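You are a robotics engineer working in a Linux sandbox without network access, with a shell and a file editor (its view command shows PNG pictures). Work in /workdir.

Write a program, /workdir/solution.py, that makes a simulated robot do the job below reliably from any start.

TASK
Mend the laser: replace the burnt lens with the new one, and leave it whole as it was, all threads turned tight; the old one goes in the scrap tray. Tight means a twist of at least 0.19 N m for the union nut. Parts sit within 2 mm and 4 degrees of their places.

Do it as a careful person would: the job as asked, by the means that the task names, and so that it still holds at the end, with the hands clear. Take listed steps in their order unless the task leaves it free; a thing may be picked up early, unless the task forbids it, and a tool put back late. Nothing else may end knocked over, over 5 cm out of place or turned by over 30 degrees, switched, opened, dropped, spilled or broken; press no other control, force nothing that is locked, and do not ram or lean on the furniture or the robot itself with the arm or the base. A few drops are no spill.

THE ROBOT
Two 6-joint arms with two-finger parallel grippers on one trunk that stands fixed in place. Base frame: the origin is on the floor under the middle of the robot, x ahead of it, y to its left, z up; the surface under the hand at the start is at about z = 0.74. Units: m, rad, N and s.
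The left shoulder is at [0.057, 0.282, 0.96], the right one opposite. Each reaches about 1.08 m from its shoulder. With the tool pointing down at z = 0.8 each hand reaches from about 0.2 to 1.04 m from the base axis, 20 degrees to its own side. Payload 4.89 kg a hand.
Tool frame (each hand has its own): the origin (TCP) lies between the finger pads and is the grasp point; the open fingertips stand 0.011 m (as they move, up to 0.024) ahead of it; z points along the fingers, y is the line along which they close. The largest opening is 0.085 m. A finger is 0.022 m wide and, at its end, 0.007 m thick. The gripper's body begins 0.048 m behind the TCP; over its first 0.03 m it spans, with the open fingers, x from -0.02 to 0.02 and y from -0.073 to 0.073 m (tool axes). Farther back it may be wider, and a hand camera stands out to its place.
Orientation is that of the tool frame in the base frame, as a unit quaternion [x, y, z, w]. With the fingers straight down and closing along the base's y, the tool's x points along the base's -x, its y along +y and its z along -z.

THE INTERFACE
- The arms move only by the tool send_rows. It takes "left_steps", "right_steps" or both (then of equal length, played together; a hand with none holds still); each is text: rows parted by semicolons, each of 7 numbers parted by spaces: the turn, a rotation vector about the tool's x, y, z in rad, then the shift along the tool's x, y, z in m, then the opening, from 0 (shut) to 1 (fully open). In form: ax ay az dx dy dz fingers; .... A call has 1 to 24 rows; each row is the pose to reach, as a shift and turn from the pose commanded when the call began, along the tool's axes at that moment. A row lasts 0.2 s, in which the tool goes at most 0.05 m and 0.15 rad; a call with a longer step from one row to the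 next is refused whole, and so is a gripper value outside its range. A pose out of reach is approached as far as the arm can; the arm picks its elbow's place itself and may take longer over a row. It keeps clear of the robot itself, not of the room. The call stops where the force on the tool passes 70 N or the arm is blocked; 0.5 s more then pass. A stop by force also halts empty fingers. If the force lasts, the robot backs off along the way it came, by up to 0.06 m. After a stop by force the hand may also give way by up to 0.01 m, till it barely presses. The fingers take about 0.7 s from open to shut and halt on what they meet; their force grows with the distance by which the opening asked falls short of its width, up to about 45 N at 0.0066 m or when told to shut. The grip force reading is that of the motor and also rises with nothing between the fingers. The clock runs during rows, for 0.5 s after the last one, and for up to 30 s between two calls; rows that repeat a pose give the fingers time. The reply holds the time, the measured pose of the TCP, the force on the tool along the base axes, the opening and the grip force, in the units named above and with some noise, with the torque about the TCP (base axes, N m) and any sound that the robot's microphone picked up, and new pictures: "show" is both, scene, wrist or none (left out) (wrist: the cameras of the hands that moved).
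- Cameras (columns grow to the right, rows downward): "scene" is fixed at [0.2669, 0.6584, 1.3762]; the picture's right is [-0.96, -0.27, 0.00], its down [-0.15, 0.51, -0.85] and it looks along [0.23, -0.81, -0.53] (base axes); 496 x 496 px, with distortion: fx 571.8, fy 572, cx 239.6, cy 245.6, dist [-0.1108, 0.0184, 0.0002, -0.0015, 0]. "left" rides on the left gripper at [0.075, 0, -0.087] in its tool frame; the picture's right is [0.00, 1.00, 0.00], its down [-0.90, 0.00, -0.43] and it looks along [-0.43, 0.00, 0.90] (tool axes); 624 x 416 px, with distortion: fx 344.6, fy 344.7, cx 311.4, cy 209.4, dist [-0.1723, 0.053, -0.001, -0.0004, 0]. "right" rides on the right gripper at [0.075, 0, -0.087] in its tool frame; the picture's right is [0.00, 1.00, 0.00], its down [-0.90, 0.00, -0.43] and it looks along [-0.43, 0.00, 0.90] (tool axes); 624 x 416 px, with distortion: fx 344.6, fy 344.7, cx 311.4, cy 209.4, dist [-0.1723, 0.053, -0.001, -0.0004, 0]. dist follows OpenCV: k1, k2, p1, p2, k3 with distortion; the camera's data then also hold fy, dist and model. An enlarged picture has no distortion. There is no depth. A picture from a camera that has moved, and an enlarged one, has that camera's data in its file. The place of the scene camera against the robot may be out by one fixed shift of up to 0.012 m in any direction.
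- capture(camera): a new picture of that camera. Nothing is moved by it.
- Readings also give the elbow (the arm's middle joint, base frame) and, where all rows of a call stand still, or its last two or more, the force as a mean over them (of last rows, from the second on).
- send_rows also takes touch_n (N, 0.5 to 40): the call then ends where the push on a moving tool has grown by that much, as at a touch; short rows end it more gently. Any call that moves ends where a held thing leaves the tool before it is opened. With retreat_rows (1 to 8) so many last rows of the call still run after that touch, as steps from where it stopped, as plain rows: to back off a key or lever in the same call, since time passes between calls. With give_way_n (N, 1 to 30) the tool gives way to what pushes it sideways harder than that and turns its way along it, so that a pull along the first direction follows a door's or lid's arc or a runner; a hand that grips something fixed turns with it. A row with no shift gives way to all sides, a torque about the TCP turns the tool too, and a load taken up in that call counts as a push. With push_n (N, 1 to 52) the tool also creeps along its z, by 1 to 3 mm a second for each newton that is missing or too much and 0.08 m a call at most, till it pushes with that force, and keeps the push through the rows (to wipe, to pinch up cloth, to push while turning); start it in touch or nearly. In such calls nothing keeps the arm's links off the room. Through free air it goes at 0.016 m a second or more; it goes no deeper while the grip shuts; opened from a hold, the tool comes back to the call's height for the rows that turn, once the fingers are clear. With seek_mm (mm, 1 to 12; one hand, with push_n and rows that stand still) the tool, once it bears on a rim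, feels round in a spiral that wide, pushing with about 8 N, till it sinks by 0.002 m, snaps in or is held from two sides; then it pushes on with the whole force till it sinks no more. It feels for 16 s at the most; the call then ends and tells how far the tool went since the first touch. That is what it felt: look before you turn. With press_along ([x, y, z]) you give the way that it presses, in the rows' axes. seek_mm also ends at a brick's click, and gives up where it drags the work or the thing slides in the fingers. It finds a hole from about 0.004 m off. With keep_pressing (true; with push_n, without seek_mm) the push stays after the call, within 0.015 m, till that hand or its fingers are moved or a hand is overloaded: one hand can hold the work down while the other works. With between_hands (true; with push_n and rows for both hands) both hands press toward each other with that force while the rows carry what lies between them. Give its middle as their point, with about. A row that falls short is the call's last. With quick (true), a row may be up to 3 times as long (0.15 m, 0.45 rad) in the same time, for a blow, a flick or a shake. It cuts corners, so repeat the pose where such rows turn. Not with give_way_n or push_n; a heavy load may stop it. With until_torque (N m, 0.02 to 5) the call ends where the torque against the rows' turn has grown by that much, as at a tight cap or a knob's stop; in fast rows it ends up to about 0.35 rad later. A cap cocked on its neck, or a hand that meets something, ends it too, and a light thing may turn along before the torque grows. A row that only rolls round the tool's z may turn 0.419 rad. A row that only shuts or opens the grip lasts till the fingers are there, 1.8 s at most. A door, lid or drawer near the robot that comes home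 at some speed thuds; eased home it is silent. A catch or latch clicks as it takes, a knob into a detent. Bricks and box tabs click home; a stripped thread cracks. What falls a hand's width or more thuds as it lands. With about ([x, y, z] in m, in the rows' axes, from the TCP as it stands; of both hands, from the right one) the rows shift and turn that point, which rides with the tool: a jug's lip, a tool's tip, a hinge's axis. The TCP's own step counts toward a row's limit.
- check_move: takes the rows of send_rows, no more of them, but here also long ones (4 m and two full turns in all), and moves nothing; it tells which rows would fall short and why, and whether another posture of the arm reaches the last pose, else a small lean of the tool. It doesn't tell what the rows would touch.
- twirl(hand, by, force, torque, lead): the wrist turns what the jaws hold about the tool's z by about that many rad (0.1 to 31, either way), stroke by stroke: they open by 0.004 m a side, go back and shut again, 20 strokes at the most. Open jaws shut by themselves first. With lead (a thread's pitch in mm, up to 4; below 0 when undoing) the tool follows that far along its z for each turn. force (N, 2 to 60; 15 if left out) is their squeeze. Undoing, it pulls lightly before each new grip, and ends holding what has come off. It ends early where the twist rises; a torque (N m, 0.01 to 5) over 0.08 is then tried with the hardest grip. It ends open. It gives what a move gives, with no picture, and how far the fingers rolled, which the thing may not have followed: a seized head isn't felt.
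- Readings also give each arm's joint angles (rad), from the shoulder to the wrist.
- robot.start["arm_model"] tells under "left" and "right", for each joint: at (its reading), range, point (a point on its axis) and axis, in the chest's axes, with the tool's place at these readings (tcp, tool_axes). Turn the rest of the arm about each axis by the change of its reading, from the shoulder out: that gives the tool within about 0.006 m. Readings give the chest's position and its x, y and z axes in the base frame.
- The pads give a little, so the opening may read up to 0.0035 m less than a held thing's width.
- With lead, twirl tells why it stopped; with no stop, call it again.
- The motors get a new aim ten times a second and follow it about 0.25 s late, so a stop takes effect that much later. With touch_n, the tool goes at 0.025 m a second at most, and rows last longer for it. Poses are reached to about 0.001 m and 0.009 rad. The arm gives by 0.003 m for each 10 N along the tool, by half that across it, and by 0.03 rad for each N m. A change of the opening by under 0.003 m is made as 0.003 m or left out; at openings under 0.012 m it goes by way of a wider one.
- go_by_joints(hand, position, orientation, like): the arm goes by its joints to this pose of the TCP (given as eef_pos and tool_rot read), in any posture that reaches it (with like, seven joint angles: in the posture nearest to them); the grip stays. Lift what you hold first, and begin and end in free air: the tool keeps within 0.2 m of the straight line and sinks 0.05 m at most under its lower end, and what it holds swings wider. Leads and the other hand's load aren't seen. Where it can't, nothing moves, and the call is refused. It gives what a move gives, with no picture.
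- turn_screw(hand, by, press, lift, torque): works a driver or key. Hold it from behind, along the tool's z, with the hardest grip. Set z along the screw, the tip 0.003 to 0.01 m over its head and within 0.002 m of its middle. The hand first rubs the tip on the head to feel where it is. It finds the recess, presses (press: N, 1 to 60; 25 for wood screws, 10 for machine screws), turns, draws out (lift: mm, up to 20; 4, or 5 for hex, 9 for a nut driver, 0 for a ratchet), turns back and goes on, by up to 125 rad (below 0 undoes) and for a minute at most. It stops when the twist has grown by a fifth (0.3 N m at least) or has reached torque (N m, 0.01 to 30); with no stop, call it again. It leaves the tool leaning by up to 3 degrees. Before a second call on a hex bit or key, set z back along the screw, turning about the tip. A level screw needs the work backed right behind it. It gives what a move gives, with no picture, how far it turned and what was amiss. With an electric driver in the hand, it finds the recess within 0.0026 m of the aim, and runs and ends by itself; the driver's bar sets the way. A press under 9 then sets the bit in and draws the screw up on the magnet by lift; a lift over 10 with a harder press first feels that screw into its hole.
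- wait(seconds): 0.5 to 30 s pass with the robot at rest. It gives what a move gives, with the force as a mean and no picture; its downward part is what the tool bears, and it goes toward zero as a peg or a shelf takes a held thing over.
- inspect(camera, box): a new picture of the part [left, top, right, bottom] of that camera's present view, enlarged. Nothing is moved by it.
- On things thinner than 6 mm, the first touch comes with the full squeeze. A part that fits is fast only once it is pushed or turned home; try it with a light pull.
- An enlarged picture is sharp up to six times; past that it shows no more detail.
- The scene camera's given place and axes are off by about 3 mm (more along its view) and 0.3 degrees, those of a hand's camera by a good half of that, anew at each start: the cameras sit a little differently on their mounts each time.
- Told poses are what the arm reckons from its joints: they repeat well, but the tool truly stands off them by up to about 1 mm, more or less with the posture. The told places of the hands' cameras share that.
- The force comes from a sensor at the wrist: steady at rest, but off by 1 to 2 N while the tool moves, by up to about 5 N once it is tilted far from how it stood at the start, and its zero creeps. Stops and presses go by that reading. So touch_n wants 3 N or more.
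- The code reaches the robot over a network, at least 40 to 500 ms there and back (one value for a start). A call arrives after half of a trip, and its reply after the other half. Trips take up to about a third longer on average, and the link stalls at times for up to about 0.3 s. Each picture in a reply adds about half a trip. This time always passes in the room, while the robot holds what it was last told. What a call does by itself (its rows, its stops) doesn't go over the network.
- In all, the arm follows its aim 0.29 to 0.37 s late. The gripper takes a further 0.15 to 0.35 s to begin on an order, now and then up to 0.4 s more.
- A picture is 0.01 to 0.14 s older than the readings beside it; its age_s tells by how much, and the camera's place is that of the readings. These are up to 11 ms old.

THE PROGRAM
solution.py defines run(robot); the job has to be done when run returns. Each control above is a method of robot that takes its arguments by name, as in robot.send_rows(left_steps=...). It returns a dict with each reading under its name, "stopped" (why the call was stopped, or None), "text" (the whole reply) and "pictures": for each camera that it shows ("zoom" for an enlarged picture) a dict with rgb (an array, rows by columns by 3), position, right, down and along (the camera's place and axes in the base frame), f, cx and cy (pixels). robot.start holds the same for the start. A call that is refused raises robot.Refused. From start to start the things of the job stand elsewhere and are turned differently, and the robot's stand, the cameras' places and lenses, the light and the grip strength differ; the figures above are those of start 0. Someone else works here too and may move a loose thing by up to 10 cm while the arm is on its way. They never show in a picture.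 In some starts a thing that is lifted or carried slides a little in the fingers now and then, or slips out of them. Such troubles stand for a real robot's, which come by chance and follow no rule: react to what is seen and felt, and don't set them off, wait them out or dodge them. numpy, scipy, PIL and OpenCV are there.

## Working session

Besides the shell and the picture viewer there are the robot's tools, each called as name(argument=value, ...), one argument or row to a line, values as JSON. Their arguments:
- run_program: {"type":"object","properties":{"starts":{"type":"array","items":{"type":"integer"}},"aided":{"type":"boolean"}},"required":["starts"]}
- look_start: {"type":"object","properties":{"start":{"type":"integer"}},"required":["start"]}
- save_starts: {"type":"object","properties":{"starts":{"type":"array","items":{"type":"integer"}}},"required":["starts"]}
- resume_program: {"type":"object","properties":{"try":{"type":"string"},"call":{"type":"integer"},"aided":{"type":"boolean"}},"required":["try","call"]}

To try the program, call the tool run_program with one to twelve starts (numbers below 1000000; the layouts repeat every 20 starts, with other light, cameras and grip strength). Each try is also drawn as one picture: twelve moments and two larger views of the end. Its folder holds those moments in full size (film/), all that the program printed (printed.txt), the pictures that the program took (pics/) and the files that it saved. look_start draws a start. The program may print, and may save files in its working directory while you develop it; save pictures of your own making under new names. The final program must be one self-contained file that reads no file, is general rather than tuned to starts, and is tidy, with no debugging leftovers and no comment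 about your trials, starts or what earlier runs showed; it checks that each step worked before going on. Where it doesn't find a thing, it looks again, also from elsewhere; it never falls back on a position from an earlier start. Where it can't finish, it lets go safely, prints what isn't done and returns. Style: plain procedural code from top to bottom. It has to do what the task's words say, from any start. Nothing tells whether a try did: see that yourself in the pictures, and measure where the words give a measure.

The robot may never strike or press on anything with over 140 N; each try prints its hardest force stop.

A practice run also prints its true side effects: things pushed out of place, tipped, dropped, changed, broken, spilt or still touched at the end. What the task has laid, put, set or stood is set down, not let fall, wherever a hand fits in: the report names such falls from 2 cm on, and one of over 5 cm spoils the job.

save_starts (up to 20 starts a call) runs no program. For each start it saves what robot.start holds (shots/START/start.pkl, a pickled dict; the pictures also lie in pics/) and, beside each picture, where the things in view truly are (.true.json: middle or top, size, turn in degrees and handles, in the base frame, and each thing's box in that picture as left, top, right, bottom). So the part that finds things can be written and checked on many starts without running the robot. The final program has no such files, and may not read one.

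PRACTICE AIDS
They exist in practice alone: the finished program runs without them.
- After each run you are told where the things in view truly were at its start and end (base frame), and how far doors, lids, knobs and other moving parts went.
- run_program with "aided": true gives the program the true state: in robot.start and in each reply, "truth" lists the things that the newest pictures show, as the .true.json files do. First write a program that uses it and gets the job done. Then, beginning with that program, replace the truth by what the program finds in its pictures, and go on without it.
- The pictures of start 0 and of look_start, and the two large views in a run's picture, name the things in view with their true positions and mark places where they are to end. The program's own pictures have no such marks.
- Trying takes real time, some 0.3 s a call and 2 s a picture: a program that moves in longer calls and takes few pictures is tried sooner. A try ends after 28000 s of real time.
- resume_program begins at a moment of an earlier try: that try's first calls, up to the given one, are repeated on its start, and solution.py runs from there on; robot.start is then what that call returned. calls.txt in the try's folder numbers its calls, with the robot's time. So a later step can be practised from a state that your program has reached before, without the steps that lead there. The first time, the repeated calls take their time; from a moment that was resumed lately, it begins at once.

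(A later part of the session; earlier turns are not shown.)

View /workdir/sheet.png

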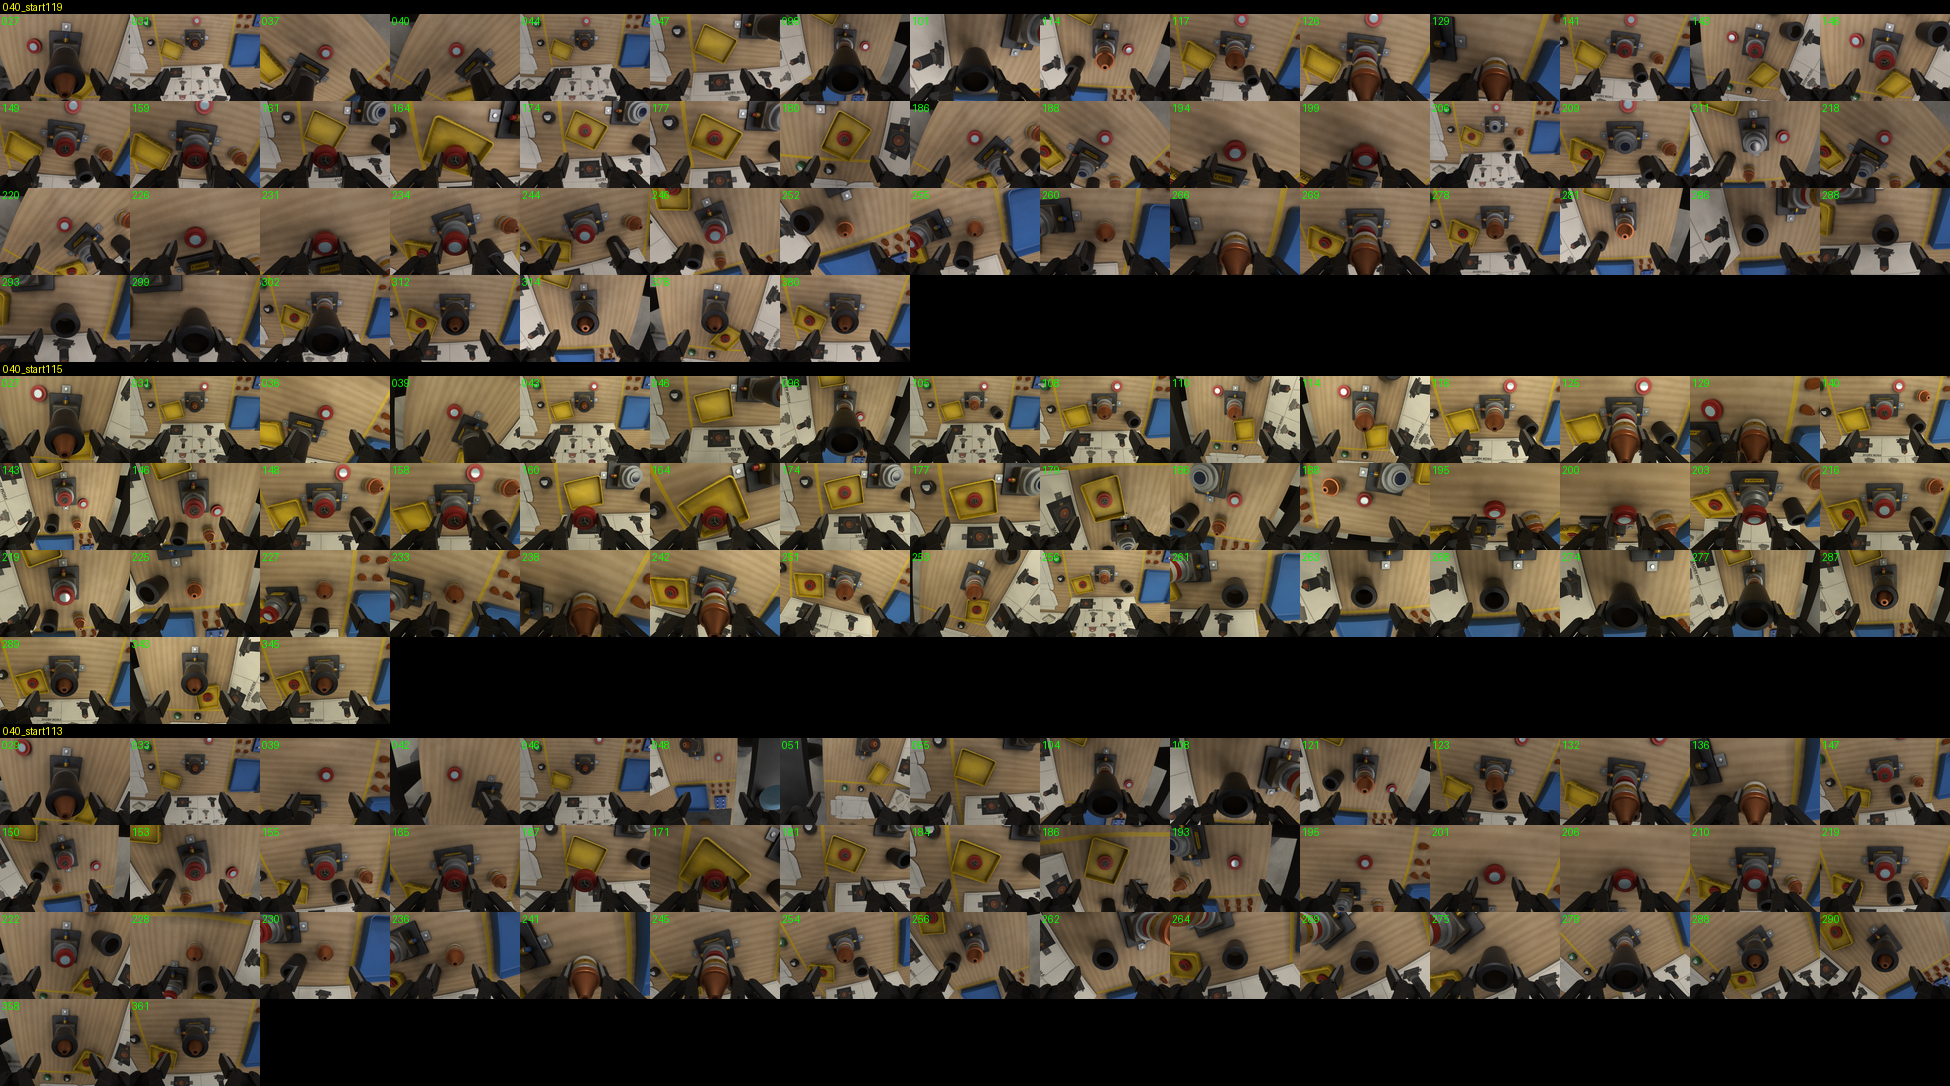

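```bash
cd /workdir && cp solution.py v/final_v6e.py && printf "import sys\nsys.path.insert(0,'/workdir')\nfrom dev import run\n" > solution.py
```

```text
(no output)
```

run_program(
  starts=[115,117,119,121],
  aided=true,
)

```text
start 115: the program ran to its end; ended at 493 s after 301 calls; force stops 0; side effects: none; picture: runs/042_start115/film.png
truly, at the start (base frame, m): new lens middle [0.355, 0.017, 0.748], turned 11.0 degrees; outer cone middle [0.43, -0.035, 0.876], turned -90.0 degrees; union nut middle [0.43, -0.035, 0.839], turned -90.0 degrees; scrap tray top [0.49, -0.166, 0.744], turned 102.0 degrees; sample box left lid wing middle [0.593, -0.398, 0.741], turned to 0.0 degrees (shut 90.0, open 0.0); sample box left back ear middle [0.499, -0.389, 0.741], turned to 0.0 degrees (shut 90.0, open 0.0); sample box lid middle [0.591, -0.5, 0.741], turned to 0.0 degrees (shut 90.0, open 0.0); sample box back wall middle [0.5, -0.5, 0.741], turned to -0.0 degrees (shut 90.0, open 0.0); sample box lid flap middle [0.677, -0.5, 0.741], turned to 0.0 degrees (shut 90.0, open 0.0); box leaflet middle [0.819, -0.5, 0.873], turned -90.0 degrees; black sample mount middle [0.45, -0.3, 0.75], turned -90.0 degrees; sample box left side middle [0.403, -0.389, 0.741], turned to 0.0 degrees (shut 90.0, open 0.0); sample box middle [0.403, -0.5, 0.741], turned -90.0 degrees; sample box right lid wing middle [0.593, -0.602, 0.741], turned to 0.0 degrees (shut 90.0, open 0.0); sample box right back ear middle [0.499, -0.611, 0.741], turned to 0.0 degrees (shut 90.0, open 0.0); scrap tray middle [0.49, -0.166, 0.752], turned -78.0 degrees
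truly, at the end (base frame, m): new lens middle [0.43, -0.035, 0.823], turned 11.0 degrees; inner cone middle [0.43, -0.034, 0.867], turned -90.0 degrees; outer cone middle [0.43, -0.034, 0.876], turned -90.0 degrees; union nut middle [0.43, -0.035, 0.839], turned 90.0 degrees; burnt lens middle [0.49, -0.167, 0.752], turned -117.0 degrees; scrap tray top [0.49, -0.166, 0.744], turned 102.0 degrees; head leaflet middle [0.675, -0.048, 0.873], turned -89.0 degrees; scrap tray middle [0.49, -0.166, 0.752], turned -78.0 degrees; nozzle tip middle [0.355, 0.212, 0.756], turned 90.0 degrees; black sample mount middle [0.45, -0.3, 0.75], turned -90.0 degrees; nozzle tip middle [0.305, 0.212, 0.756], turned 90.0 degrees; green sample mount middle [0.34, -0.3, 0.75], turned -90.0 degrees; nozzle tip middle [0.255, 0.212, 0.756], turned 90.0 degrees; nozzle tip middle [0.355, 0.262, 0.756], turned 90.0 degrees; nozzle tip middle [0.305, 0.262, 0.756], turned 90.0 degrees; nozzle tip middle [0.255, 0.262, 0.756], turned 90.0 degrees
truly, parts that move: sample box left lid wing turns from 90 (shut) to 0 (open) degrees: 0 at the start, 0 to 0 on the way, 0 at the end; sample box left back ear turns from 90 (shut) to 0 (open) degrees: 0 at the start, 0 to 0 on the way, 0 at the end; sample box lid turns from 90 (shut) to 0 (open) degrees: 0 at the start, 0 to 0 on the way, 0 at the end; sample box back wall turns from 90 (shut) to 0 (open) degrees: -0 at the start, -0 to -0 on the way, -0 at the end; sample box lid flap turns from 90 (shut) to 0 (open) degrees: 0 at the start, 0 to 0 on the way, 0 at the end; sample box left side turns from 90 (shut) to 0 (open) degrees: 0 at the start, 0 to 0 on the way, 0 at the end; sample box right lid wing turns from 90 (shut) to 0 (open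) degrees: 0 at the start, 0 to 0 on the way, 0 at the end; sample box right back ear turns from 90 (shut) to 0 (open) degrees: 0 at the start, 0 to 0 on the way, 0 at the end
The nut is on its seat and tight at 0.44 N m.
The laser is mended.

start 117: the program ran to its end; ended at 672 s after 328 calls; force stops 0; side effects: none; picture: runs/042_start117/film.png
truly, at the start (base frame, m): new lens middle [0.269, 0.061, 0.748], turned -67.0 degrees; outer cone middle [0.43, 0.015, 0.876], turned -90.0 degrees; union nut middle [0.43, 0.015, 0.839], turned -90.0 degrees; scrap tray top [0.461, -0.138, 0.744], turned 76.0 degrees; head leaflet middle [0.699, 0.013, 0.873], turned -89.0 degrees; box leaflet middle [0.819, -0.45, 0.873], turned -90.0 degrees; sample box left lid wing middle [0.593, -0.348, 0.741], turned to 0.0 degrees (shut 90.0, open 0.0); blue tray middle [0.505, 0.358, 0.757], turned -90.0 degrees; sample box left back ear middle [0.499, -0.339, 0.741], turned to 0.0 degrees (shut 90.0, open 0.0); black sample mount middle [0.45, -0.25, 0.75], turned -90.0 degrees; sample box lid middle [0.591, -0.45, 0.741], turned to 0.0 degrees (shut 90.0, open 0.0); sample box lid flap middle [0.677, -0.45, 0.741], turned to 0.0 degrees (shut 90.0, open 0.0); sample box back wall middle [0.5, -0.45, 0.741], turned to -0.0 degrees (shut 90.0, open 0.0); scrap tray middle [0.461, -0.138, 0.752], turned -104.0 degrees; sample box left side middle [0.403, -0.339, 0.741], turned to 0.0 degrees (shut 90.0, open 0.0)
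truly, at the end (base frame, m): inner cone middle [0.43, 0.015, 0.867], turned -56.0 degrees; outer cone middle [0.43, 0.015, 0.876], turned -56.0 degrees; union nut middle [0.43, 0.015, 0.839], turned 85.0 degrees; burnt lens middle [0.461, -0.137, 0.752], turned -116.0 degrees; scrap tray top [0.461, -0.138, 0.744], turned 76.0 degrees; scrap tray middle [0.461, -0.138, 0.752], turned -104.0 degrees; head leaflet middle [0.699, 0.013, 0.873], turned -89.0 degrees; nozzle tip middle [0.355, 0.262, 0.756], turned 90.0 degrees; black sample mount middle [0.45, -0.25, 0.75], turned -90.0 degrees; nozzle tip middle [0.305, 0.262, 0.756], turned 90.0 degrees; blue tray middle [0.505, 0.358, 0.757], turned -90.0 degrees; green sample mount middle [0.34, -0.25, 0.75], turned -90.0 degrees; nozzle tip middle [0.355, 0.312, 0.756], turned 90.0 degrees; nozzle tip middle [0.305, 0.312, 0.756], turned 90.0 degrees
truly, parts that move: sample box left lid wing turns from 90 (shut) to 0 (open) degrees: 0 at the start, 0 to 0 on the way, 0 at the end; sample box left back ear turns from 90 (shut) to 0 (open) degrees: 0 at the start, 0 to 0 on the way, 0 at the end; sample box lid turns from 90 (shut) to 0 (open) degrees: 0 at the start, 0 to 0 on the way, 0 at the end; sample box lid flap turns from 90 (shut) to 0 (open) degrees: 0 at the start, 0 to 0 on the way, 0 at the end; sample box back wall turns from 90 (shut) to 0 (open) degrees: -0 at the start, -0 to -0 on the way, -0 at the end; sample box left side turns from 90 (shut) to 0 (open) degrees: 0 at the start, 0 to 0 on the way, 0 at the end; sample box left front ear turns from 90 (shut) to 0 (open) degrees: 0 at the start, 0 to 0 on the way, 0 at the end; sample box front wall turns from 90 (shut) to 0 (open) degrees: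 -0 at the start, -0 to -0 on the way, -0 at the end
The nut is on its seat and tight at 0.44 N m.
The laser is mended.

start 119: the program ran to its end; ended at 1210 s after 707 calls; force stops 0; side effects: none; picture: runs/042_start119/film.png
truly, at the start (base frame, m): new lens middle [0.389, 0.074, 0.748], turned 103.0 degrees; outer cone middle [0.48, 0.065, 0.876], turned -90.0 degrees; union nut middle [0.48, 0.065, 0.839], turned -90.0 degrees; scrap tray top [0.549, -0.075, 0.744], turned 65.0 degrees; black sample mount middle [0.5, -0.2, 0.75], turned -90.0 degrees; scrap tray middle [0.549, -0.075, 0.752], turned -115.0 degrees; sample box left back ear middle [0.549, -0.289, 0.741], turned to 0.0 degrees (shut 90.0, open 0.0); green sample mount middle [0.39, -0.2, 0.75], turned -90.0 degrees; sample box left side middle [0.453, -0.289, 0.741], turned to 0.0 degrees (shut 90.0, open 0.0); sample box left lid wing middle [0.643, -0.298, 0.741], turned to 0.0 degrees (shut 90.0, open 0.0); head leaflet middle [0.758, 0.046, 0.873], turned -86.0 degrees; sample box left front ear middle [0.356, -0.289, 0.741], turned to 0.0 degrees (shut 90.0, open 0.0); sample box back wall middle [0.55, -0.4, 0.741], turned to -0.0 degrees (shut 90.0, open 0.0); sample box middle [0.453, -0.4, 0.741], turned -90.0 degrees; blue tray middle [0.555, 0.408, 0.757], turned -90.0 degrees; nozzle tip middle [0.405, 0.312, 0.756], turned 90.0 degrees
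truly, at the end (base frame, m): new lens middle [0.48, 0.065, 0.823], turned 103.0 degrees; inner cone middle [0.48, 0.065, 0.867], turned 95.0 degrees; outer cone middle [0.48, 0.065, 0.876], turned 116.0 degrees; union nut middle [0.48, 0.065, 0.839], turned 85.0 degrees; burnt lens middle [0.547, -0.077, 0.752], turned -90.0 degrees; scrap tray top [0.549, -0.075, 0.744], turned 65.0 degrees; scrap tray middle [0.549, -0.075, 0.752], turned -115.0 degrees; head leaflet middle [0.778, 0.045, 0.873], turned -89.0 degrees; nozzle tip middle [0.405, 0.312, 0.756], turned 90.0 degrees; black sample mount middle [0.5, -0.2, 0.75], turned -90.0 degrees; nozzle tip middle [0.355, 0.312, 0.756], turned 90.0 degrees; green sample mount middle [0.39, -0.2, 0.75], turned -90.0 degrees; nozzle tip middle [0.305, 0.312, 0.756], turned 90.0 degrees; nozzle tip middle [0.405, 0.362, 0.756], turned 90.0 degrees; nozzle tip middle [0.355, 0.362, 0.756], turned 90.0 degrees; blue tray middle [0.555, 0.408, 0.757], turned -90.0 degrees
truly, parts that move: sample box left back ear turns from 90 (shut) to 0 (open) degrees: 0 at the start, 0 to 0 on the way, 0 at the end; sample box left side turns from 90 (shut) to 0 (open) degrees: 0 at the start, 0 to 0 on the way, 0 at the end; sample box left lid wing turns from 90 (shut) to 0 (open) degrees: 0 at the start, 0 to 0 on the way, 0 at the end; sample box left front ear turns from 90 (shut) to 0 (open) degrees: 0 at the start, 0 to 0 on the way, 0 at the end; sample box back wall turns from 90 (shut) to 0 (open) degrees: -0 at the start, -0 to -0 on the way, -0 at the end; sample box lid turns from 90 (shut) to 0 (open) degrees: 0 at the start, 0 to 0 on the way, 0 at the end; sample box lid flap turns from 90 (shut) to 0 (open) degrees: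 0 at the start, 0 to 0 on the way, 0 at the end; sample box front wall turns from 90 (shut) to 0 (open) degrees: -0 at the start, -0 to -0 on the way, -0 at the end
The nut is on its seat and tight at 0.56 N m.
The laser is mended.

start 121: the program ran to its end; ended at 593 s after 312 calls; force stops 0; side effects: none; picture: runs/042_start121/film.png
truly, at the start (base frame, m): new lens middle [0.489, 0.155, 0.748], turned 68.0 degrees; outer cone middle [0.53, 0.015, 0.876], turned -90.0 degrees; union nut middle [0.53, 0.015, 0.839], turned -90.0 degrees; scrap tray top [0.599, -0.12, 0.744], turned 104.0 degrees; black sample mount middle [0.55, -0.25, 0.75], turned -90.0 degrees; sample box left back ear middle [0.599, -0.339, 0.741], turned to 0.0 degrees (shut 90.0, open 0.0); sample box left lid wing middle [0.693, -0.348, 0.741], turned to 0.0 degrees (shut 90.0, open 0.0); blue tray middle [0.605, 0.358, 0.757], turned -90.0 degrees; nozzle tip middle [0.455, 0.312, 0.756], turned 90.0 degrees; nozzle tip middle [0.455, 0.262, 0.756], turned 90.0 degrees; sample box left side middle [0.503, -0.339, 0.741], turned to 0.0 degrees (shut 90.0, open 0.0); scrap tray middle [0.599, -0.12, 0.752], turned -76.0 degrees; sample box lid middle [0.691, -0.45, 0.741], turned to 0.0 degrees (shut 90.0, open 0.0); sample box back wall middle [0.6, -0.45, 0.741], turned to -0.0 degrees (shut 90.0, open 0.0); nozzle tip middle [0.405, 0.312, 0.756], turned 90.0 degrees; nozzle tip middle [0.405, 0.262, 0.756], turned 90.0 degrees
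truly, at the end (base frame, m): new lens middle [0.53, 0.015, 0.823], turned 68.0 degrees; inner cone middle [0.53, 0.015, 0.867], turned -91.0 degrees; outer cone middle [0.53, 0.015, 0.876], turned -91.0 degrees; union nut middle [0.53, 0.015, 0.839], turned 86.0 degrees; burnt lens middle [0.599, -0.121, 0.752], turned -115.0 degrees; scrap tray top [0.599, -0.12, 0.744], turned 104.0 degrees; scrap tray middle [0.599, -0.12, 0.752], turned -76.0 degrees; head leaflet middle [0.815, 0.005, 0.873], turned -100.0 degrees; nozzle tip middle [0.455, 0.262, 0.756], turned 90.0 degrees; black sample mount middle [0.55, -0.25, 0.75], turned -90.0 degrees; nozzle tip middle [0.405, 0.262, 0.756], turned 90.0 degrees; green sample mount middle [0.44, -0.25, 0.75], turned -90.0 degrees; nozzle tip middle [0.455, 0.312, 0.756], turned 90.0 degrees; nozzle tip middle [0.405, 0.312, 0.756], turned 90.0 degrees; nozzle tip middle [0.355, 0.262, 0.756], turned 90.0 degrees; nozzle tip middle [0.355, 0.312, 0.756], turned 90.0 degrees
truly, parts that move: sample box left back ear turns from 90 (shut) to 0 (open) degrees: 0 at the start, 0 to 0 on the way, 0 at the end; sample box left lid wing turns from 90 (shut) to 0 (open) degrees: 0 at the start, 0 to 0 on the way, 0 at the end; sample box left side turns from 90 (shut) to 0 (open) degrees: 0 at the start, 0 to 0 on the way, 0 at the end; sample box lid turns from 90 (shut) to 0 (open) degrees: 0 at the start, 0 to 0 on the way, 0 at the end; sample box back wall turns from 90 (shut) to 0 (open) degrees: -0 at the start, -0 to -0 on the way, -0 at the end; sample box lid flap turns from 90 (shut) to 0 (open) degrees: 0 at the start, 0 to 0 on the way, 0 at the end; sample box left front ear turns from 90 (shut) to 0 (open)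 degrees: 0 at the start, 0 to 0 on the way, 0 at the end
The nut is on its seat and tight at 0.41 N m.
The laser is mended.
```

```bash
cd /workdir && cp v/final_v6e.py solution.py && for s in 115 117 119 121; do echo "== $s"; grep -n -B7 -A6 -m2 '^ *!!' runs/042_start$s/log.txt | cut -c1-250 | sed 's/  */ /g' | head -34; done
```

```text
== 115
== 117
== 119
170- << fit_rims (<seal+powder+inner+outer foot [479.8 64.5 828.4] tilt 4 hd 7>, 0.107)
171- << look_at_load True foot [ 0.5 -0. 24.7] tilt 0.6 cpu0.9
172- >> park 
173- << parking_pose ([601.7 69.3 739.8], 0.743) cpu0.3
174- >> set_down [601.7 69.3 739.8] 0.743 0.011
175- #102 t176.1 send n5 p [591.9 69.6 868.1] F [0.0, 0.3, -0.6] Tz -0.01 w 0.0 g 22.4 stopped in row 5 (right hand): the held thing left the tool; the commanded pose is now the measured one
176- TRUTH seal(620, 2, 740, 180) powder(588, 66, 740, 180) inner(653, 98, 729, 125) cone(657, 107, 724, 121) burnt(479, 65, 815, 0)
177: !! set_down Slipped 
178: !! park Slipped 
179- >> recover 
180- #103 t177.7 send n2 p [592. 69.5 867.9] F [-0.1, 0.3, -0.6] Tz -0.02 w 0.004 g 0.1 
181- #104 t179.8 send n2 p [592. 69.5 867.9] F [0.2, 0.1, -0.5] Tz -0.02 w 0.0703 g 0.0 
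182- #105 t181.0 send n2 p [591.8 69.5 929.5] F [0.9, 0.5, -0.7] Tz -0.02 w 0.0703 g 0.1 
183- #106 t183.0 send n6 p [ 480. 65.1 1069.9] F [0.1, 0.6, -0.3] Tz -0.01 w 0.0703 g 0.1 
184- #107 capture taken
== 121
```

```bash
cd /workdir && cmp solution.py v/final_v6e.py && cat ev.sh; for s in 040_start119:166:178 041_start121:168:180 040_start117:210:224 040_start115:82:92; do IFS=: read d a b <<<"$s"; echo "$d: $(awk -v a=$a -v b=$b '{d=$2-p; p=$2; if($1>=a&&$1<=b+12) printf "%s:%.1f%s ",$1,d,($4=="capture"?"c":"")}' runs/$d/calls.txt)"; done; ./ev.sh 042_start119 100 420 | cut -c1-170 | head -90
```

```text
#!/bin/bash
# ev.sh run [from to]: main events
awk -v a=${2:-0} -v b=${3:-9999} '{ if (match($0,/#[0-9]+ /)) n=substr($0,RSTART+1,RLENGTH-2)+0; if (n>=a && n<=b && $0 ~ />> (take_off|put_on|scrap|screw_on|locate |recover|take |set_down|seat_on|withdraw)|recognise|!!|INJECT|choose_grip|heard|seat_on_head|set_down False|passed|blocked|out of reach/) print n, $0 }' runs/$1/log.txt | sed 's/  */ /g; s/ cpu[0-9.]*//; s/#[0-9]* t.* w / w /' | cut -c1-${4:-140}
040_start119: 166:1.3 167:0.1c 168:3.0 169:1.5 170:1.6 171:1.7 172:1.8 173:0.1c 174:1.8 175:1.8 176:0.0c 177:3.3 178:0.1c 179:1.3 180:1.2 181:2.2 182:1.2 183:0.9 184:0.1c 185:3.2 186:0.1c 187:4.0 188:1.2 189:1.8 190:1.5 
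041_start121: 168:3.2 169:1.6 170:1.9 171:2.0 172:2.1 173:0.3c 174:2.1 175:2.0 176:0.4c 177:3.6 178:0.4c 179:1.5 180:1.3 181:1.8 182:1.4 183:1.2 184:0.3c 185:3.5 186:0.4c 187:4.0 188:1.3 189:1.2 190:1.7 191:0.4c 192:1.4 
040_start117: 210:1.6 211:2.1 212:2.8 213:1.7 214:0.4c 215:2.6 216:2.2 217:2.1 218:1.5 219:2.3 220:0.4c 221:2.2 222:2.2 223:0.4c 224:3.7 225:0.4c 226:1.7 227:3.5 228:0.4c 229:1.9 230:2.1 231:1.5 232:1.3 233:0.4c 234:3.7 235:0.3c 236:3.7 
040_start115: 82:1.3 83:3.3 84:0.0c 85:1.7 86:1.3 87:0.0c 88:3.2 89:0.0c 90:1.6 91:1.1 92:0.1c 93:3.1 94:0.1c 95:2.0 96:0.9 97:0.8 98:0.9 99:3.4 100:2.1 101:1.3 102:0.0c 103:3.3 104:1.3 
101 >> set_down [601.7 69.3 739.8] 0.743 0.011
102 !! set_down Slipped 
102 !! park Slipped 
102 >> recover 
112 << recognise n4 None merit 0.000 pic20
112 >> scrap (burnt lens)
117 << recognise n1 <burnt foot [479.5 64.9 814.2] tilt 0 hd 0> merit 0.148 pic22
117 >> take <burnt foot [479.5 64.9 814.2] tilt 0 hd 0>
117 << choose_grip (-0.000, 0.000, 0.044)
128 >> set_down [547. -77. 743.8] -0.000 0.000
140 >> locate (burnt lens)
148 << recognise n18 <burnt foot [548.2 -77.6 741.1] tilt 0 hd 0> merit 0.130 pic28
148 >> put_on (new lens)
148 >> locate (new lens)
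156 << recognise n18 <new foot [389.6 73.5 736.3] tilt 0 hd 0> merit 0.149 pic30
156 >> take <new foot [389.6 73.5 736.3] tilt 0 hd 0>
156 << choose_grip (-0.299, 0.000, 0.044)
166 >> seat_on_head 
172 << seat_on_head True
180 << recognise n1 <new foot [480.5 64.4 813.8] tilt 0 hd 0> merit 0.161 pic35
180 >> put_on (seal ring, powder ring, inner cone, outer cone)
180 >> locate (seal ring, powder ring, inner cone, outer cone)
190 << recognise n285 <powder foot [587.5 66.1 752.5] tilt 180 hd 0> merit 0.122 pic38
198 << recognise n117 <seal foot [620.7 1.7 750.2] tilt 180 hd 0> merit 0.204 pic40
198 >> take <seal foot [620.7 1.7 750.2] tilt 180 hd 0>
198 << choose_grip (1.800, -0.750, 0.044)
207 >> set_down [421.7 -65.7 739.8] -0.901 0.750
215 >> locate (seal ring, powder ring, inner cone, outer cone)
223 << recognise n285 <seal foot [414.8 -59.8 758.2] tilt 89 hd -53> merit 0.164 pic43
223 >> take <seal foot [414.8 -59.8 758.2] tilt 89 hd -53>
223 << choose_grip (-0.924, -0.750, 0.044)
232 >> set_down [421.7 204.3 739.8] 0.876 0.750
241 >> locate (seal ring, powder ring, inner cone, outer cone)
249 << recognise n285 <seal foot [419.5 199.2 736.5] tilt 0 hd 0> merit 0.177 pic47
249 >> take <seal foot [419.5 199.2 736.5] tilt 0 hd 0>
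249 << choose_grip (-0.626, 0.000, 0.044)
259 >> seat_on_head 
265 << seat_on_head True
273 << recognise n4 <seal foot [480. 64.1 824.6] tilt 0 hd 0> merit 0.157 pic52
273 >> locate (powder ring, inner cone, outer cone)
282 << recognise n183 <powder foot [587.8 66.1 753. ] tilt 180 hd 0> merit 0.142 pic55
282 >> take <powder foot [587.8 66.1 753. ] tilt 180 hd 0>
282 << choose_grip (-1.501, -0.750, 0.044)
291 >> set_down [406.7 -65.7 739.8] -1.203 0.750
299 >> locate (powder ring, inner cone, outer cone)
307 << recognise n183 <powder foot [401.7 -54.7 759.5] tilt 92 hd -69> merit 0.125 pic58
307 >> take <powder foot [401.7 -54.7 759.5] tilt 92 hd -69>
307 << choose_grip (-1.204, -0.750, 0.044)
316 >> set_down [436.7 204.3 739.8] 0.595 0.750
325 >> locate (powder ring, inner cone, outer cone)
333 << recognise n183 <powder foot [437.1 203.4 736.2] tilt 0 hd 0> merit 0.142 pic62
333 >> take <powder foot [437.1 203.4 736.2] tilt 0 hd 0>
333 << choose_grip (-0.902, 0.000, 0.044)
344 !! lift Slipped 
344 !! take Slipped 
344 >> recover 
354 << recognise n3 None merit 0.000 pic67
354 >> locate (powder ring, inner cone, outer cone)
361 << recognise n183 <powder foot [436.8 203.4 736.8] tilt 0 hd 0> merit 0.123 pic69
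361 >> take <powder foot [436.8 203.4 736.8] tilt 0 hd 0>
361 << choose_grip (-0.000, 0.000, 0.044)
372 !! lift Slipped 
372 !! take Slipped 
372 >> recover 
382 << recognise n3 None merit 0.000 pic74
382 >> locate (powder ring, inner cone, outer cone)
389 << recognise n183 <powder foot [437.3 202.5 736.3] tilt 0 hd 0> merit 0.137 pic76
389 >> take <powder foot [437.3 202.5 736.3] tilt 0 hd 0>
389 << choose_grip (-0.001, 0.000, 0.044)
400 !! lift Slipped 
400 !! take Slipped 
400 >> recover 
410 << recognise n3 None merit 0.000 pic81
410 >> locate (powder ring, inner cone, outer cone)
417 << recognise n183 <powder foot [436.2 201.7 737.6] tilt 0 hd 0> merit 0.123 pic83
417 >> take <powder foot [436.2 201.7 737.6] tilt 0 hd 0>
417 << choose_grip (0.001, 0.000, 0.044)
```

```bash
cd /workdir && cat lg.sh; ./lg.sh 042_start119 337 346 200; echo ...; ./lg.sh 042_start119 367 373 200 | grep -v '#'; echo ...; ./lg.sh 042_start119 395 401 200 | grep -v '#'; echo ...; ./lg.sh 042_start119 422 432 200 | grep -v '#'; ./ev.sh 042_start119 417 707 | cut -c1-150
```

```text
#!/bin/bash
# lg.sh run from to  (call numbers)
awk -v a=$2 -v b=$3 '{ if (match($0,/#[0-9]+ /)) n=substr($0,RSTART+1,RLENGTH-2)+0; if (n>=a && n<=b) print }' runs/$1/log.txt | sed 's/tray([^)]*None) tray([^)]*)//; s/send //; s/  */ /g; s/(right hand): //; s/, \[ 0. 0. 1000.\]//; s/ cpu[0-9.]*//; s/the force on the tool changed by as much as was asked.*/TOUCH/' | grep -v -e 'TRUTH *$' -e 'capture taken' | cut -c1-${4:-170}
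 #337 t560.5 n4 p [437.3 203.2 784.6] F [-0.2, 0.6, 0.2] Tz 0.01 w 0.0624 g 0.1 
 << fit_rims (<powder foot [437.8 202.4 736.2] tilt 0 hd 0>, 0.113)
 #339 t561.6 n1 p [437.7 202.2 781.7] F [0.4, 1.2, 0.2] Tz 0.0 w 0.0624 g 0.0 
 #340 t563.4 {'touch_n': 5} n5 p [438.2 202.6 760.5] F [0.5, 0.4, 0.0] Tz 0.0 w 0.0624 g 0.0 
 << reach_for <powder foot [437.8 202.4 736.2] tilt 0 hd 0>
 #341 t565.9 n2 p [438.1 202.6 761.8] F [0.3, 0.3, 2.9] Tz -0.01 w 0.0433 g 41.3 
 >> lift 0.016
 #342 t567.4 n3 p [438.1 202.4 776.5] F [0.7, 0.4, -2.0] Tz 0.0 w 0.0433 g 41.4 
 TRUTH powder(437, 204, 755, 0)
 << fit_rims (<powder foot [436.9 204.1 754.6] tilt 0 hd 38>, 0.182)
 << fit_rims (<powder foot [436.8 204.3 754.9] tilt 0 hd -52>, 0.184)
 << fit_rims (<powder foot [437.1 204. 754.3] tilt 0 hd 38>, 0.180)
 << fit_rims (<powder foot [436.9 204.2 754.7] tilt 0 hd -52>, 0.184)
 << fit_rims (<powder foot [436.9 204.1 754.6] tilt 0 hd 38>, 0.182)
 << fit_rims (<powder foot [436.8 204.3 754.9] tilt 0 hd -52>, 0.184)
 << look_at_load True foot [ 2.2 0. 21.9] tilt 0.3
 #344 t570.9 {'touch_n': 4} n8 p [438.1 202.4 761.8] F [1.0, 1.2, 0.2] Tz -0.01 w 0.0433 g 41.1 stopped in row 8 TOUCH
 TRUTH powder(437, 204, 740, 0)
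 !! lift Slipped 
 !! take Slipped 
 >> recover 
 #345 t572.9 n2 p [438.1 202.4 761.8] F [0.7, 1.0, 0.3] Tz 0.01 w 0.0477 g 0.0 
 #346 t574.7 n2 p [438.1 202.4 761.8] F [0.7, 0.8, 0.1] Tz 0.0 w 0.0708 g 0.1 
...
 << reach_for <powder foot [438.2 203.4 736.8] tilt 0 hd 0>
 TRUTH powder(437, 203, 740, 0)
 >> lift 0.016
 TRUTH powder(437, 203, 756, 0)
 << fit_rims (<powder foot [436.5 202.2 755.6] tilt 0 hd 4>, 0.180)
 << fit_rims (<powder foot [437. 202.2 755.1] tilt 1 hd 180>, 0.182)
 << fit_rims (<powder foot [436.5 202.2 755.7] tilt 0 hd 4>, 0.181)
 << fit_rims (<powder foot [436.7 202.2 755.6] tilt 0 hd 180>, 0.182)
 << fit_rims (<powder foot [436.5 202.2 755.6] tilt 0 hd 4>, 0.180)
 << fit_rims (<powder foot [437. 202.2 755.1] tilt 1 hd 180>, 0.182)
 << look_at_load True foot [ 2.1 -0. 21.6] tilt 0.1
 TRUTH powder(437, 203, 740, 0)
 !! lift Slipped 
 !! take Slipped 
 >> recover 
...
 << reach_for <powder foot [438.5 202.4 736.3] tilt 0 hd 0>
 TRUTH powder(437, 202, 740, 0)
 >> lift 0.016
 TRUTH powder(436, 202, 755, 0)
 << fit_rims (<powder foot [436.2 201.6 755.3] tilt 0 hd 0>, 0.178)
 << fit_rims (<powder foot [436.5 201.6 755. ] tilt 0 hd 180>, 0.180)
 << fit_rims (<powder foot [436.3 201.6 755.2] tilt 0 hd 0>, 0.180)
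 << fit_rims (<powder foot [436.3 201.6 755.4] tilt 0 hd 180>, 0.181)
 << fit_rims (<powder foot [436.2 201.6 755.3] tilt 0 hd 0>, 0.178)
 << fit_rims (<powder foot [436.5 201.6 755. ] tilt 0 hd 180>, 0.180)
 << look_at_load True foot [ 2.5 -0. 21.4] tilt 0.3
 TRUTH powder(437, 202, 740, 0)
 !! lift Slipped 
 !! take Slipped 
 >> recover 
...
 << fit_rims (<powder foot [437.1 201.8 737.6] tilt 0 hd 0>, 0.167)
 << reach_for <powder foot [437.1 201.8 737.6] tilt 0 hd 0>
 >> lift 0.016
 TRUTH powder(437, 202, 756, 0)
 << fit_rims (<powder foot [436.4 201.1 756.1] tilt 0 hd 43>, 0.185)
 << fit_rims (<powder foot [436.5 201.1 756. ] tilt 0 hd -180>, 0.185)
 << fit_rims (<powder foot [436.4 201.1 756.1] tilt 0 hd 43>, 0.184)
 << fit_rims (<powder foot [436.6 201. 756. ] tilt 0 hd -180>, 0.186)
 << fit_rims (<powder foot [436.4 201.1 756.1] tilt 0 hd 43>, 0.185)
 << fit_rims (<powder foot [436.5 201.1 756. ] tilt 0 hd -180>, 0.185)
 << look_at_load True foot [ 0.7 -0. 21.7] tilt -0.1
 >> seat_on_head 
 TRUTH powder(436, 201, 853, 0)
 TRUTH powder(480, 64, 853, 0)
 << fit_rims (<powder foot [480.1 63.7 852.8] tilt 0 hd 124>, 0.147)
 << fit_rims (<powder foot [480.6 63.7 852.4] tilt 1 hd 165>, 0.147)
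 << fit_rims (<powder foot [479.9 63.7 852.9] tilt 0 hd 124>, 0.147)
 << fit_rims (<powder foot [480.5 63.7 852.4] tilt 1 hd 161>, 0.149)
 << fit_rims (<powder foot [480.1 63.7 852.8] tilt 0 hd 124>, 0.147)
 << fit_rims (<powder foot [480.6 63.7 852.4] tilt 1 hd 165>, 0.147)
 << look_at_load True foot [ 0.3 -0. 22.4] tilt -0.1
 TRUTH powder(480, 65, 843, 0)
417 << recognise n183 <powder foot [436.2 201.7 737.6] tilt 0 hd 0> merit 0.123 pic83
417 >> take <powder foot [436.2 201.7 737.6] tilt 0 hd 0>
417 << choose_grip (0.001, 0.000, 0.044)
427 >> seat_on_head 
433 << seat_on_head True
441 << recognise n3 <powder foot [479.9 64.3 833.4] tilt 0 hd 0> merit 0.119 pic88
441 >> locate (inner cone, outer cone)
449 << recognise n99 None merit 0.000 pic91
455 << recognise n99 None merit 0.000 pic93
462 << recognise n99 None merit 0.000 pic95
472 << recognise n99 <inner+outer foot [648.4 84.2 766.5] tilt 121 hd 69> merit 0.131 pic98
472 >> take <inner+outer foot [648.4 84.2 766.5] tilt 121 hd 69>
472 << choose_grip (1.201, 0.000, 0.044)
479 !! reach_for Slipped 
479 !! take Slipped 
479 >> recover 
489 << recognise n2 None merit 0.000 pic102
489 >> locate (inner cone, outer cone)
496 << recognise n99 <inner+outer foot [647.7 84. 766. ] tilt 122 hd 69> merit 0.147 pic104
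496 >> take <inner+outer foot [647.7 84. 766. ] tilt 122 hd 69>
496 << choose_grip (1.208, -0.375, 0.044)
503 !! reach_for Slipped 
503 !! take Slipped 
503 >> recover 
506  w 0.0703 g 0.0 right hand out of reach, approached as far as the arm can: row 5 (row 5: joint 3 at its end (1 is at the shoulder); shor
513 << recognise n2 None merit 0.000 pic108
513 >> locate (inner cone, outer cone)
520 << recognise n99 <inner+outer foot [647.9 84.3 767. ] tilt 122 hd 69> merit 0.157 pic110
520 >> take <inner+outer foot [647.9 84.3 767. ] tilt 122 hd 69>
520 << choose_grip (1.206, 0.375, 0.044)
527 !! reach_for Slipped 
527 !! take Slipped 
527 >> recover 
537 << recognise n2 None merit 0.000 pic114
537 >> locate (inner cone, outer cone)
544 << recognise n99 <inner+outer foot [647.9 84.2 766.9] tilt 122 hd 69> merit 0.153 pic116
544 >> take <inner+outer foot [647.9 84.2 766.9] tilt 122 hd 69>
544 << choose_grip (-1.935, -0.750, 0.044)
553 >> set_down [586.7 39.3 739.8] -1.937 -0.750
561 >> locate (inner cone, outer cone)
569 << recognise n99 <inner+outer foot [579.5 21.4 766.9] tilt 121 hd 69> merit 0.139 pic119
569 >> take <inner+outer foot [579.5 21.4 766.9] tilt 121 hd 69>
569 << choose_grip (1.210, -0.750, 0.044)
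572  w 0.0619 g 0.0 right hand out of reach, approached as far as the arm can: row 10 (row 10: joint 3 at its end (1 is at the shoulder); sh
578 >> set_down [616.7 129.3 739.8] 1.809 0.750
586 >> locate (inner cone, outer cone)
594 << recognise n99 <inner+outer foot [621.7 109.4 737.6] tilt 0 hd 0> merit 0.148 pic122
594 >> take <inner+outer foot [621.7 109.4 737.6] tilt 0 hd 0>
594 << choose_grip (0.010, 0.000, 0.044)
604 >> seat_on_head 
610 << seat_on_head True
618 << recognise n2 <inner+outer foot [479.9 64.8 847.5] tilt 0 hd 0> merit 0.166 pic127
618 >> put_on (nut)
618 >> locate (nut)
625 << recognise n18 <nut foot [541.5 190.4 738.5] tilt 0 hd 0> merit 0.190 pic129
625 >> take <nut foot [541.5 190.4 738.5] tilt 0 hd 0>
625 << choose_grip (0.008, 0.000, 0.058)
635 >> seat_on_head 
641 << seat_on_head True
649 << recognise n1 <nut foot [479.9 65.1 807.2] tilt 0 hd 0> merit 0.175 pic134
649 >> screw_on 
705 << recognise n1 <nut foot [479.9 64.8 803. ] tilt 0 hd 0> merit 0.158 pic136
705 >> withdraw 
```

```bash
cd /workdir && cat devlib.py; for s in 040_start119 041_start121 040_start117; do echo "$s: $(awk '{d=$2-p; p=$2; if($1>=150&&$1<=225) printf "%s:%.1f%s ",$1,d,($4=="capture"?"c":"")}' runs/$s/calls.txt)"; done
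```

```text
import json, glob, pickle, numpy as np, cv2
from PIL import Image
def load(f):
    d=json.load(open(f[:-4]+'.json')); d={k:(np.array(v,float) if isinstance(v,list) else v) for k,v in d.items()}
    d['rgb']=np.array(Image.open(f).convert('RGB')); d['file']=f; return d
def truth0(s):
    T={}
    for f in glob.glob(f'/workdir/shots/{s%20}/pics/*.true.json'):
        for o in json.load(open(f))['things']: T[o['name']]=o
    return T
def sheet(ims,n,out,scale=1):
    h=max(i.shape[0] for i in ims); w=max(i.shape[1] for i in ims)
    m=np.zeros((-(-len(ims)//n)*h,n*w,3),np.uint8)
    for k,i in enumerate(ims): m[k//n*h:k//n*h+i.shape[0],k%n*w:k%n*w+i.shape[1]]=i
    if scale!=1: m=cv2.resize(m,None,fx=scale,fy=scale,interpolation=cv2.INTER_AREA)
    Image.fromarray(m).save(out)
def toolframe(p):
    a=np.arctan2(.43,.9); 
    x=-np.cos(a)*p['down']-np.sin(a)*p['along']; z=-np.sin(a)*p['down']+np.cos(a)*p['along']; y=p['right']
    return p['position']-.075*x+.087*z,np.stack([x,y,z],1)
def overlay(pic,part,foot,axis,half=None,scale=None,size=380,txt=''):
    import vis
    pts,uv,seen=vis.rims_in_sight(pic,part,foot,axis)
    c=(uv.reshape(-1,2).min(0)+uv.reshape(-1,2).max(0))/2; half=half or np.ptp(uv.reshape(-1,2),axis=0).max()*.6; k=size/2/half
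    M=np.array([[k,0,size/2-k*c[0]],[0,k,size/2-k*c[1]]])
    im=cv2.warpAffine((255*(pic['rgb']/255.)**0.7).astype(np.uint8),M,(size,size),flags=cv2.INTER_CUBIC)
    for q in uv[:,::2][seen[:,::2]]: cv2.circle(im,tuple(np.rint((M@[*q,1])*8).astype(int)),6,(0,255,0),-1,cv2.LINE_AA,3)
    cv2.putText(im,txt,(3,14),0,.45,(0,0,255),1,cv2.LINE_AA)
    return im
def runpics(d):
    D=pickle.load(open(d+'/dump.pkl','rb')); fs=sorted(glob.glob(d+'/pics/*_right.png'),key=lambda f:int(f.split('/')[-1].split('_')[0]))[1:]
    ns=[int(l.split()[0][1:]) for l in open(d+'/log.txt') if ' capture' in l and l.split()[0][0]=='#']; by=dict(zip(ns,fs)); fs=[by[p['n']] for p in D['pics']]
    import main as M
    ws=.28
    for f in fs[:2]: ws=M.colour_maps(load(f)['rgb'],ws)[1]
    for f,p in zip(fs,D['pics']): p['file']=f; p['ws']=ws
    return D
def ready(p):
    """picture as the program has it"""
    import main as M
    from scipy.spatial.transform import Rotation as R
    q=load(p['file']); q['position']=q['position']+R.from_quat(p['quat']).apply(p['cam']); q.update(M.colour_maps(q['rgb'],p.get('ws',.28))[0])
    half=p['width']/2-0.004; t=R.from_quat(p['quat'])
    (l,top),(r,_)=M.project(q,p['position']+t.apply([[0.016,-half,0.024],[0.016,half,0.024]]))
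    q['open']=np.ones(q['rgb'].shape[:2],np.float32); q['open'][int(top):,:int(l)]=q['open'][int(top):,int(r):]=0
    q['tcp']=p['position']; q['gradient']=M.gradients(q['rgb']); return q
def crop(pic,c,half=0.036,size=300):
    import main as M
    uv=M.project(pic,np.array([c]))[0]; k=size/2/(half*pic['f']/((c-pic['position'])@pic['along']))
    A=np.array([[k,0,size/2-k*uv[0]],[0,k,size/2-k*uv[1]]])
    return cv2.warpAffine(pic['rgb'],A,(size,size),flags=cv2.INTER_CUBIC),A
040_start119: 150:3.4 151:1.2 152:2.2 153:1.1 154:1.0 155:0.1c 156:3.2 157:0.1c 158:3.7 159:1.1 160:1.4 161:1.6 162:0.0c 163:1.1 164:1.8 165:2.5 166:1.3 167:0.1c 168:3.0 169:1.5 170:1.6 171:1.7 172:1.8 173:0.1c 174:1.8 175:1.8 176:0.0c 177:3.3 178:0.1c 179:1.3 180:1.2 181:2.2 182:1.2 183:0.9 184:0.1c 185:3.2 186:0.1c 187:4.0 188:1.2 189:1.8 190:1.5 191:0.1c 192:1.1 193:1.8 194:2.4 195:1.4 196:0.1c 197:2.1 198:1.5 199:0.1c 200:1.6 201:1.3 202:2.7 203:1.3 204:1.4 205:1.1 206:1.6 207:1.0 208:0.1c 209:3.2 210:0.1c 211:1.8 212:1.2 213:1.6 214:1.1 215:1.0 216:0.1c 217:3.2 218:0.4c 219:8.3 220:1.2 221:1.4 222:1.3 223:0.1c 224:1.2 225:3.6 
041_start121: 150:3.8 151:1.3 152:2.6 153:1.3 154:1.1 155:0.4c 156:3.6 157:0.3c 158:4.4 159:1.4 160:1.1 161:1.7 162:0.4c 163:1.4 164:1.9 165:2.5 166:1.6 167:0.3c 168:3.2 169:1.6 170:1.9 171:2.0 172:2.1 173:0.3c 174:2.1 175:2.0 176:0.4c 177:3.6 178:0.4c 179:1.5 180:1.3 181:1.8 182:1.4 183:1.2 184:0.3c 185:3.5 186:0.4c 187:4.0 188:1.3 189:1.2 190:1.7 191:0.4c 192:1.4 193:1.9 194:2.5 195:1.5 196:0.5c 197:2.4 198:2.1 199:0.3c 200:1.9 201:1.5 202:2.8 203:1.7 204:1.7 205:1.4 206:1.9 207:1.1 208:0.4c 209:3.5 210:0.3c 211:2.0 212:1.3 213:1.8 214:1.4 215:1.1 216:0.4c 217:3.5 218:0.3c 219:8.4 220:1.3 221:1.6 222:1.6 223:0.4c 224:1.4 225:3.7 
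040_start117: 150:1.3 151:0.4c 152:3.7 153:0.4c 154:3.5 155:1.5 156:2.6 157:1.5 158:1.3 159:0.3c 160:3.8 161:0.4c 162:4.0 163:1.4 164:1.3 165:2.0 166:0.4c 167:2.0 168:2.2 169:1.9 170:2.3 171:0.4c 172:2.2 173:2.2 174:0.4c 175:3.8 176:0.3c 177:1.8 178:1.5 179:2.1 180:1.5 181:1.3 182:0.4c 183:3.8 184:0.3c 185:1.8 186:2.3 187:0.4c 188:1.8 189:2.1 190:1.5 191:1.2 192:0.4c 193:3.8 194:0.3c 195:3.9 196:5.9 197:0.4c 198:1.9 199:2.0 200:1.6 201:1.3 202:0.3c 203:3.8 204:0.4c 205:4.8 206:1.5 207:2.1 208:1.8 209:0.4c 210:1.6 211:2.1 212:2.8 213:1.7 214:0.4c 215:2.6 216:2.2 217:2.1 218:1.5 219:2.3 220:0.4c 221:2.2 222:2.2 223:0.4c 224:3.7 225:0.4c 
```

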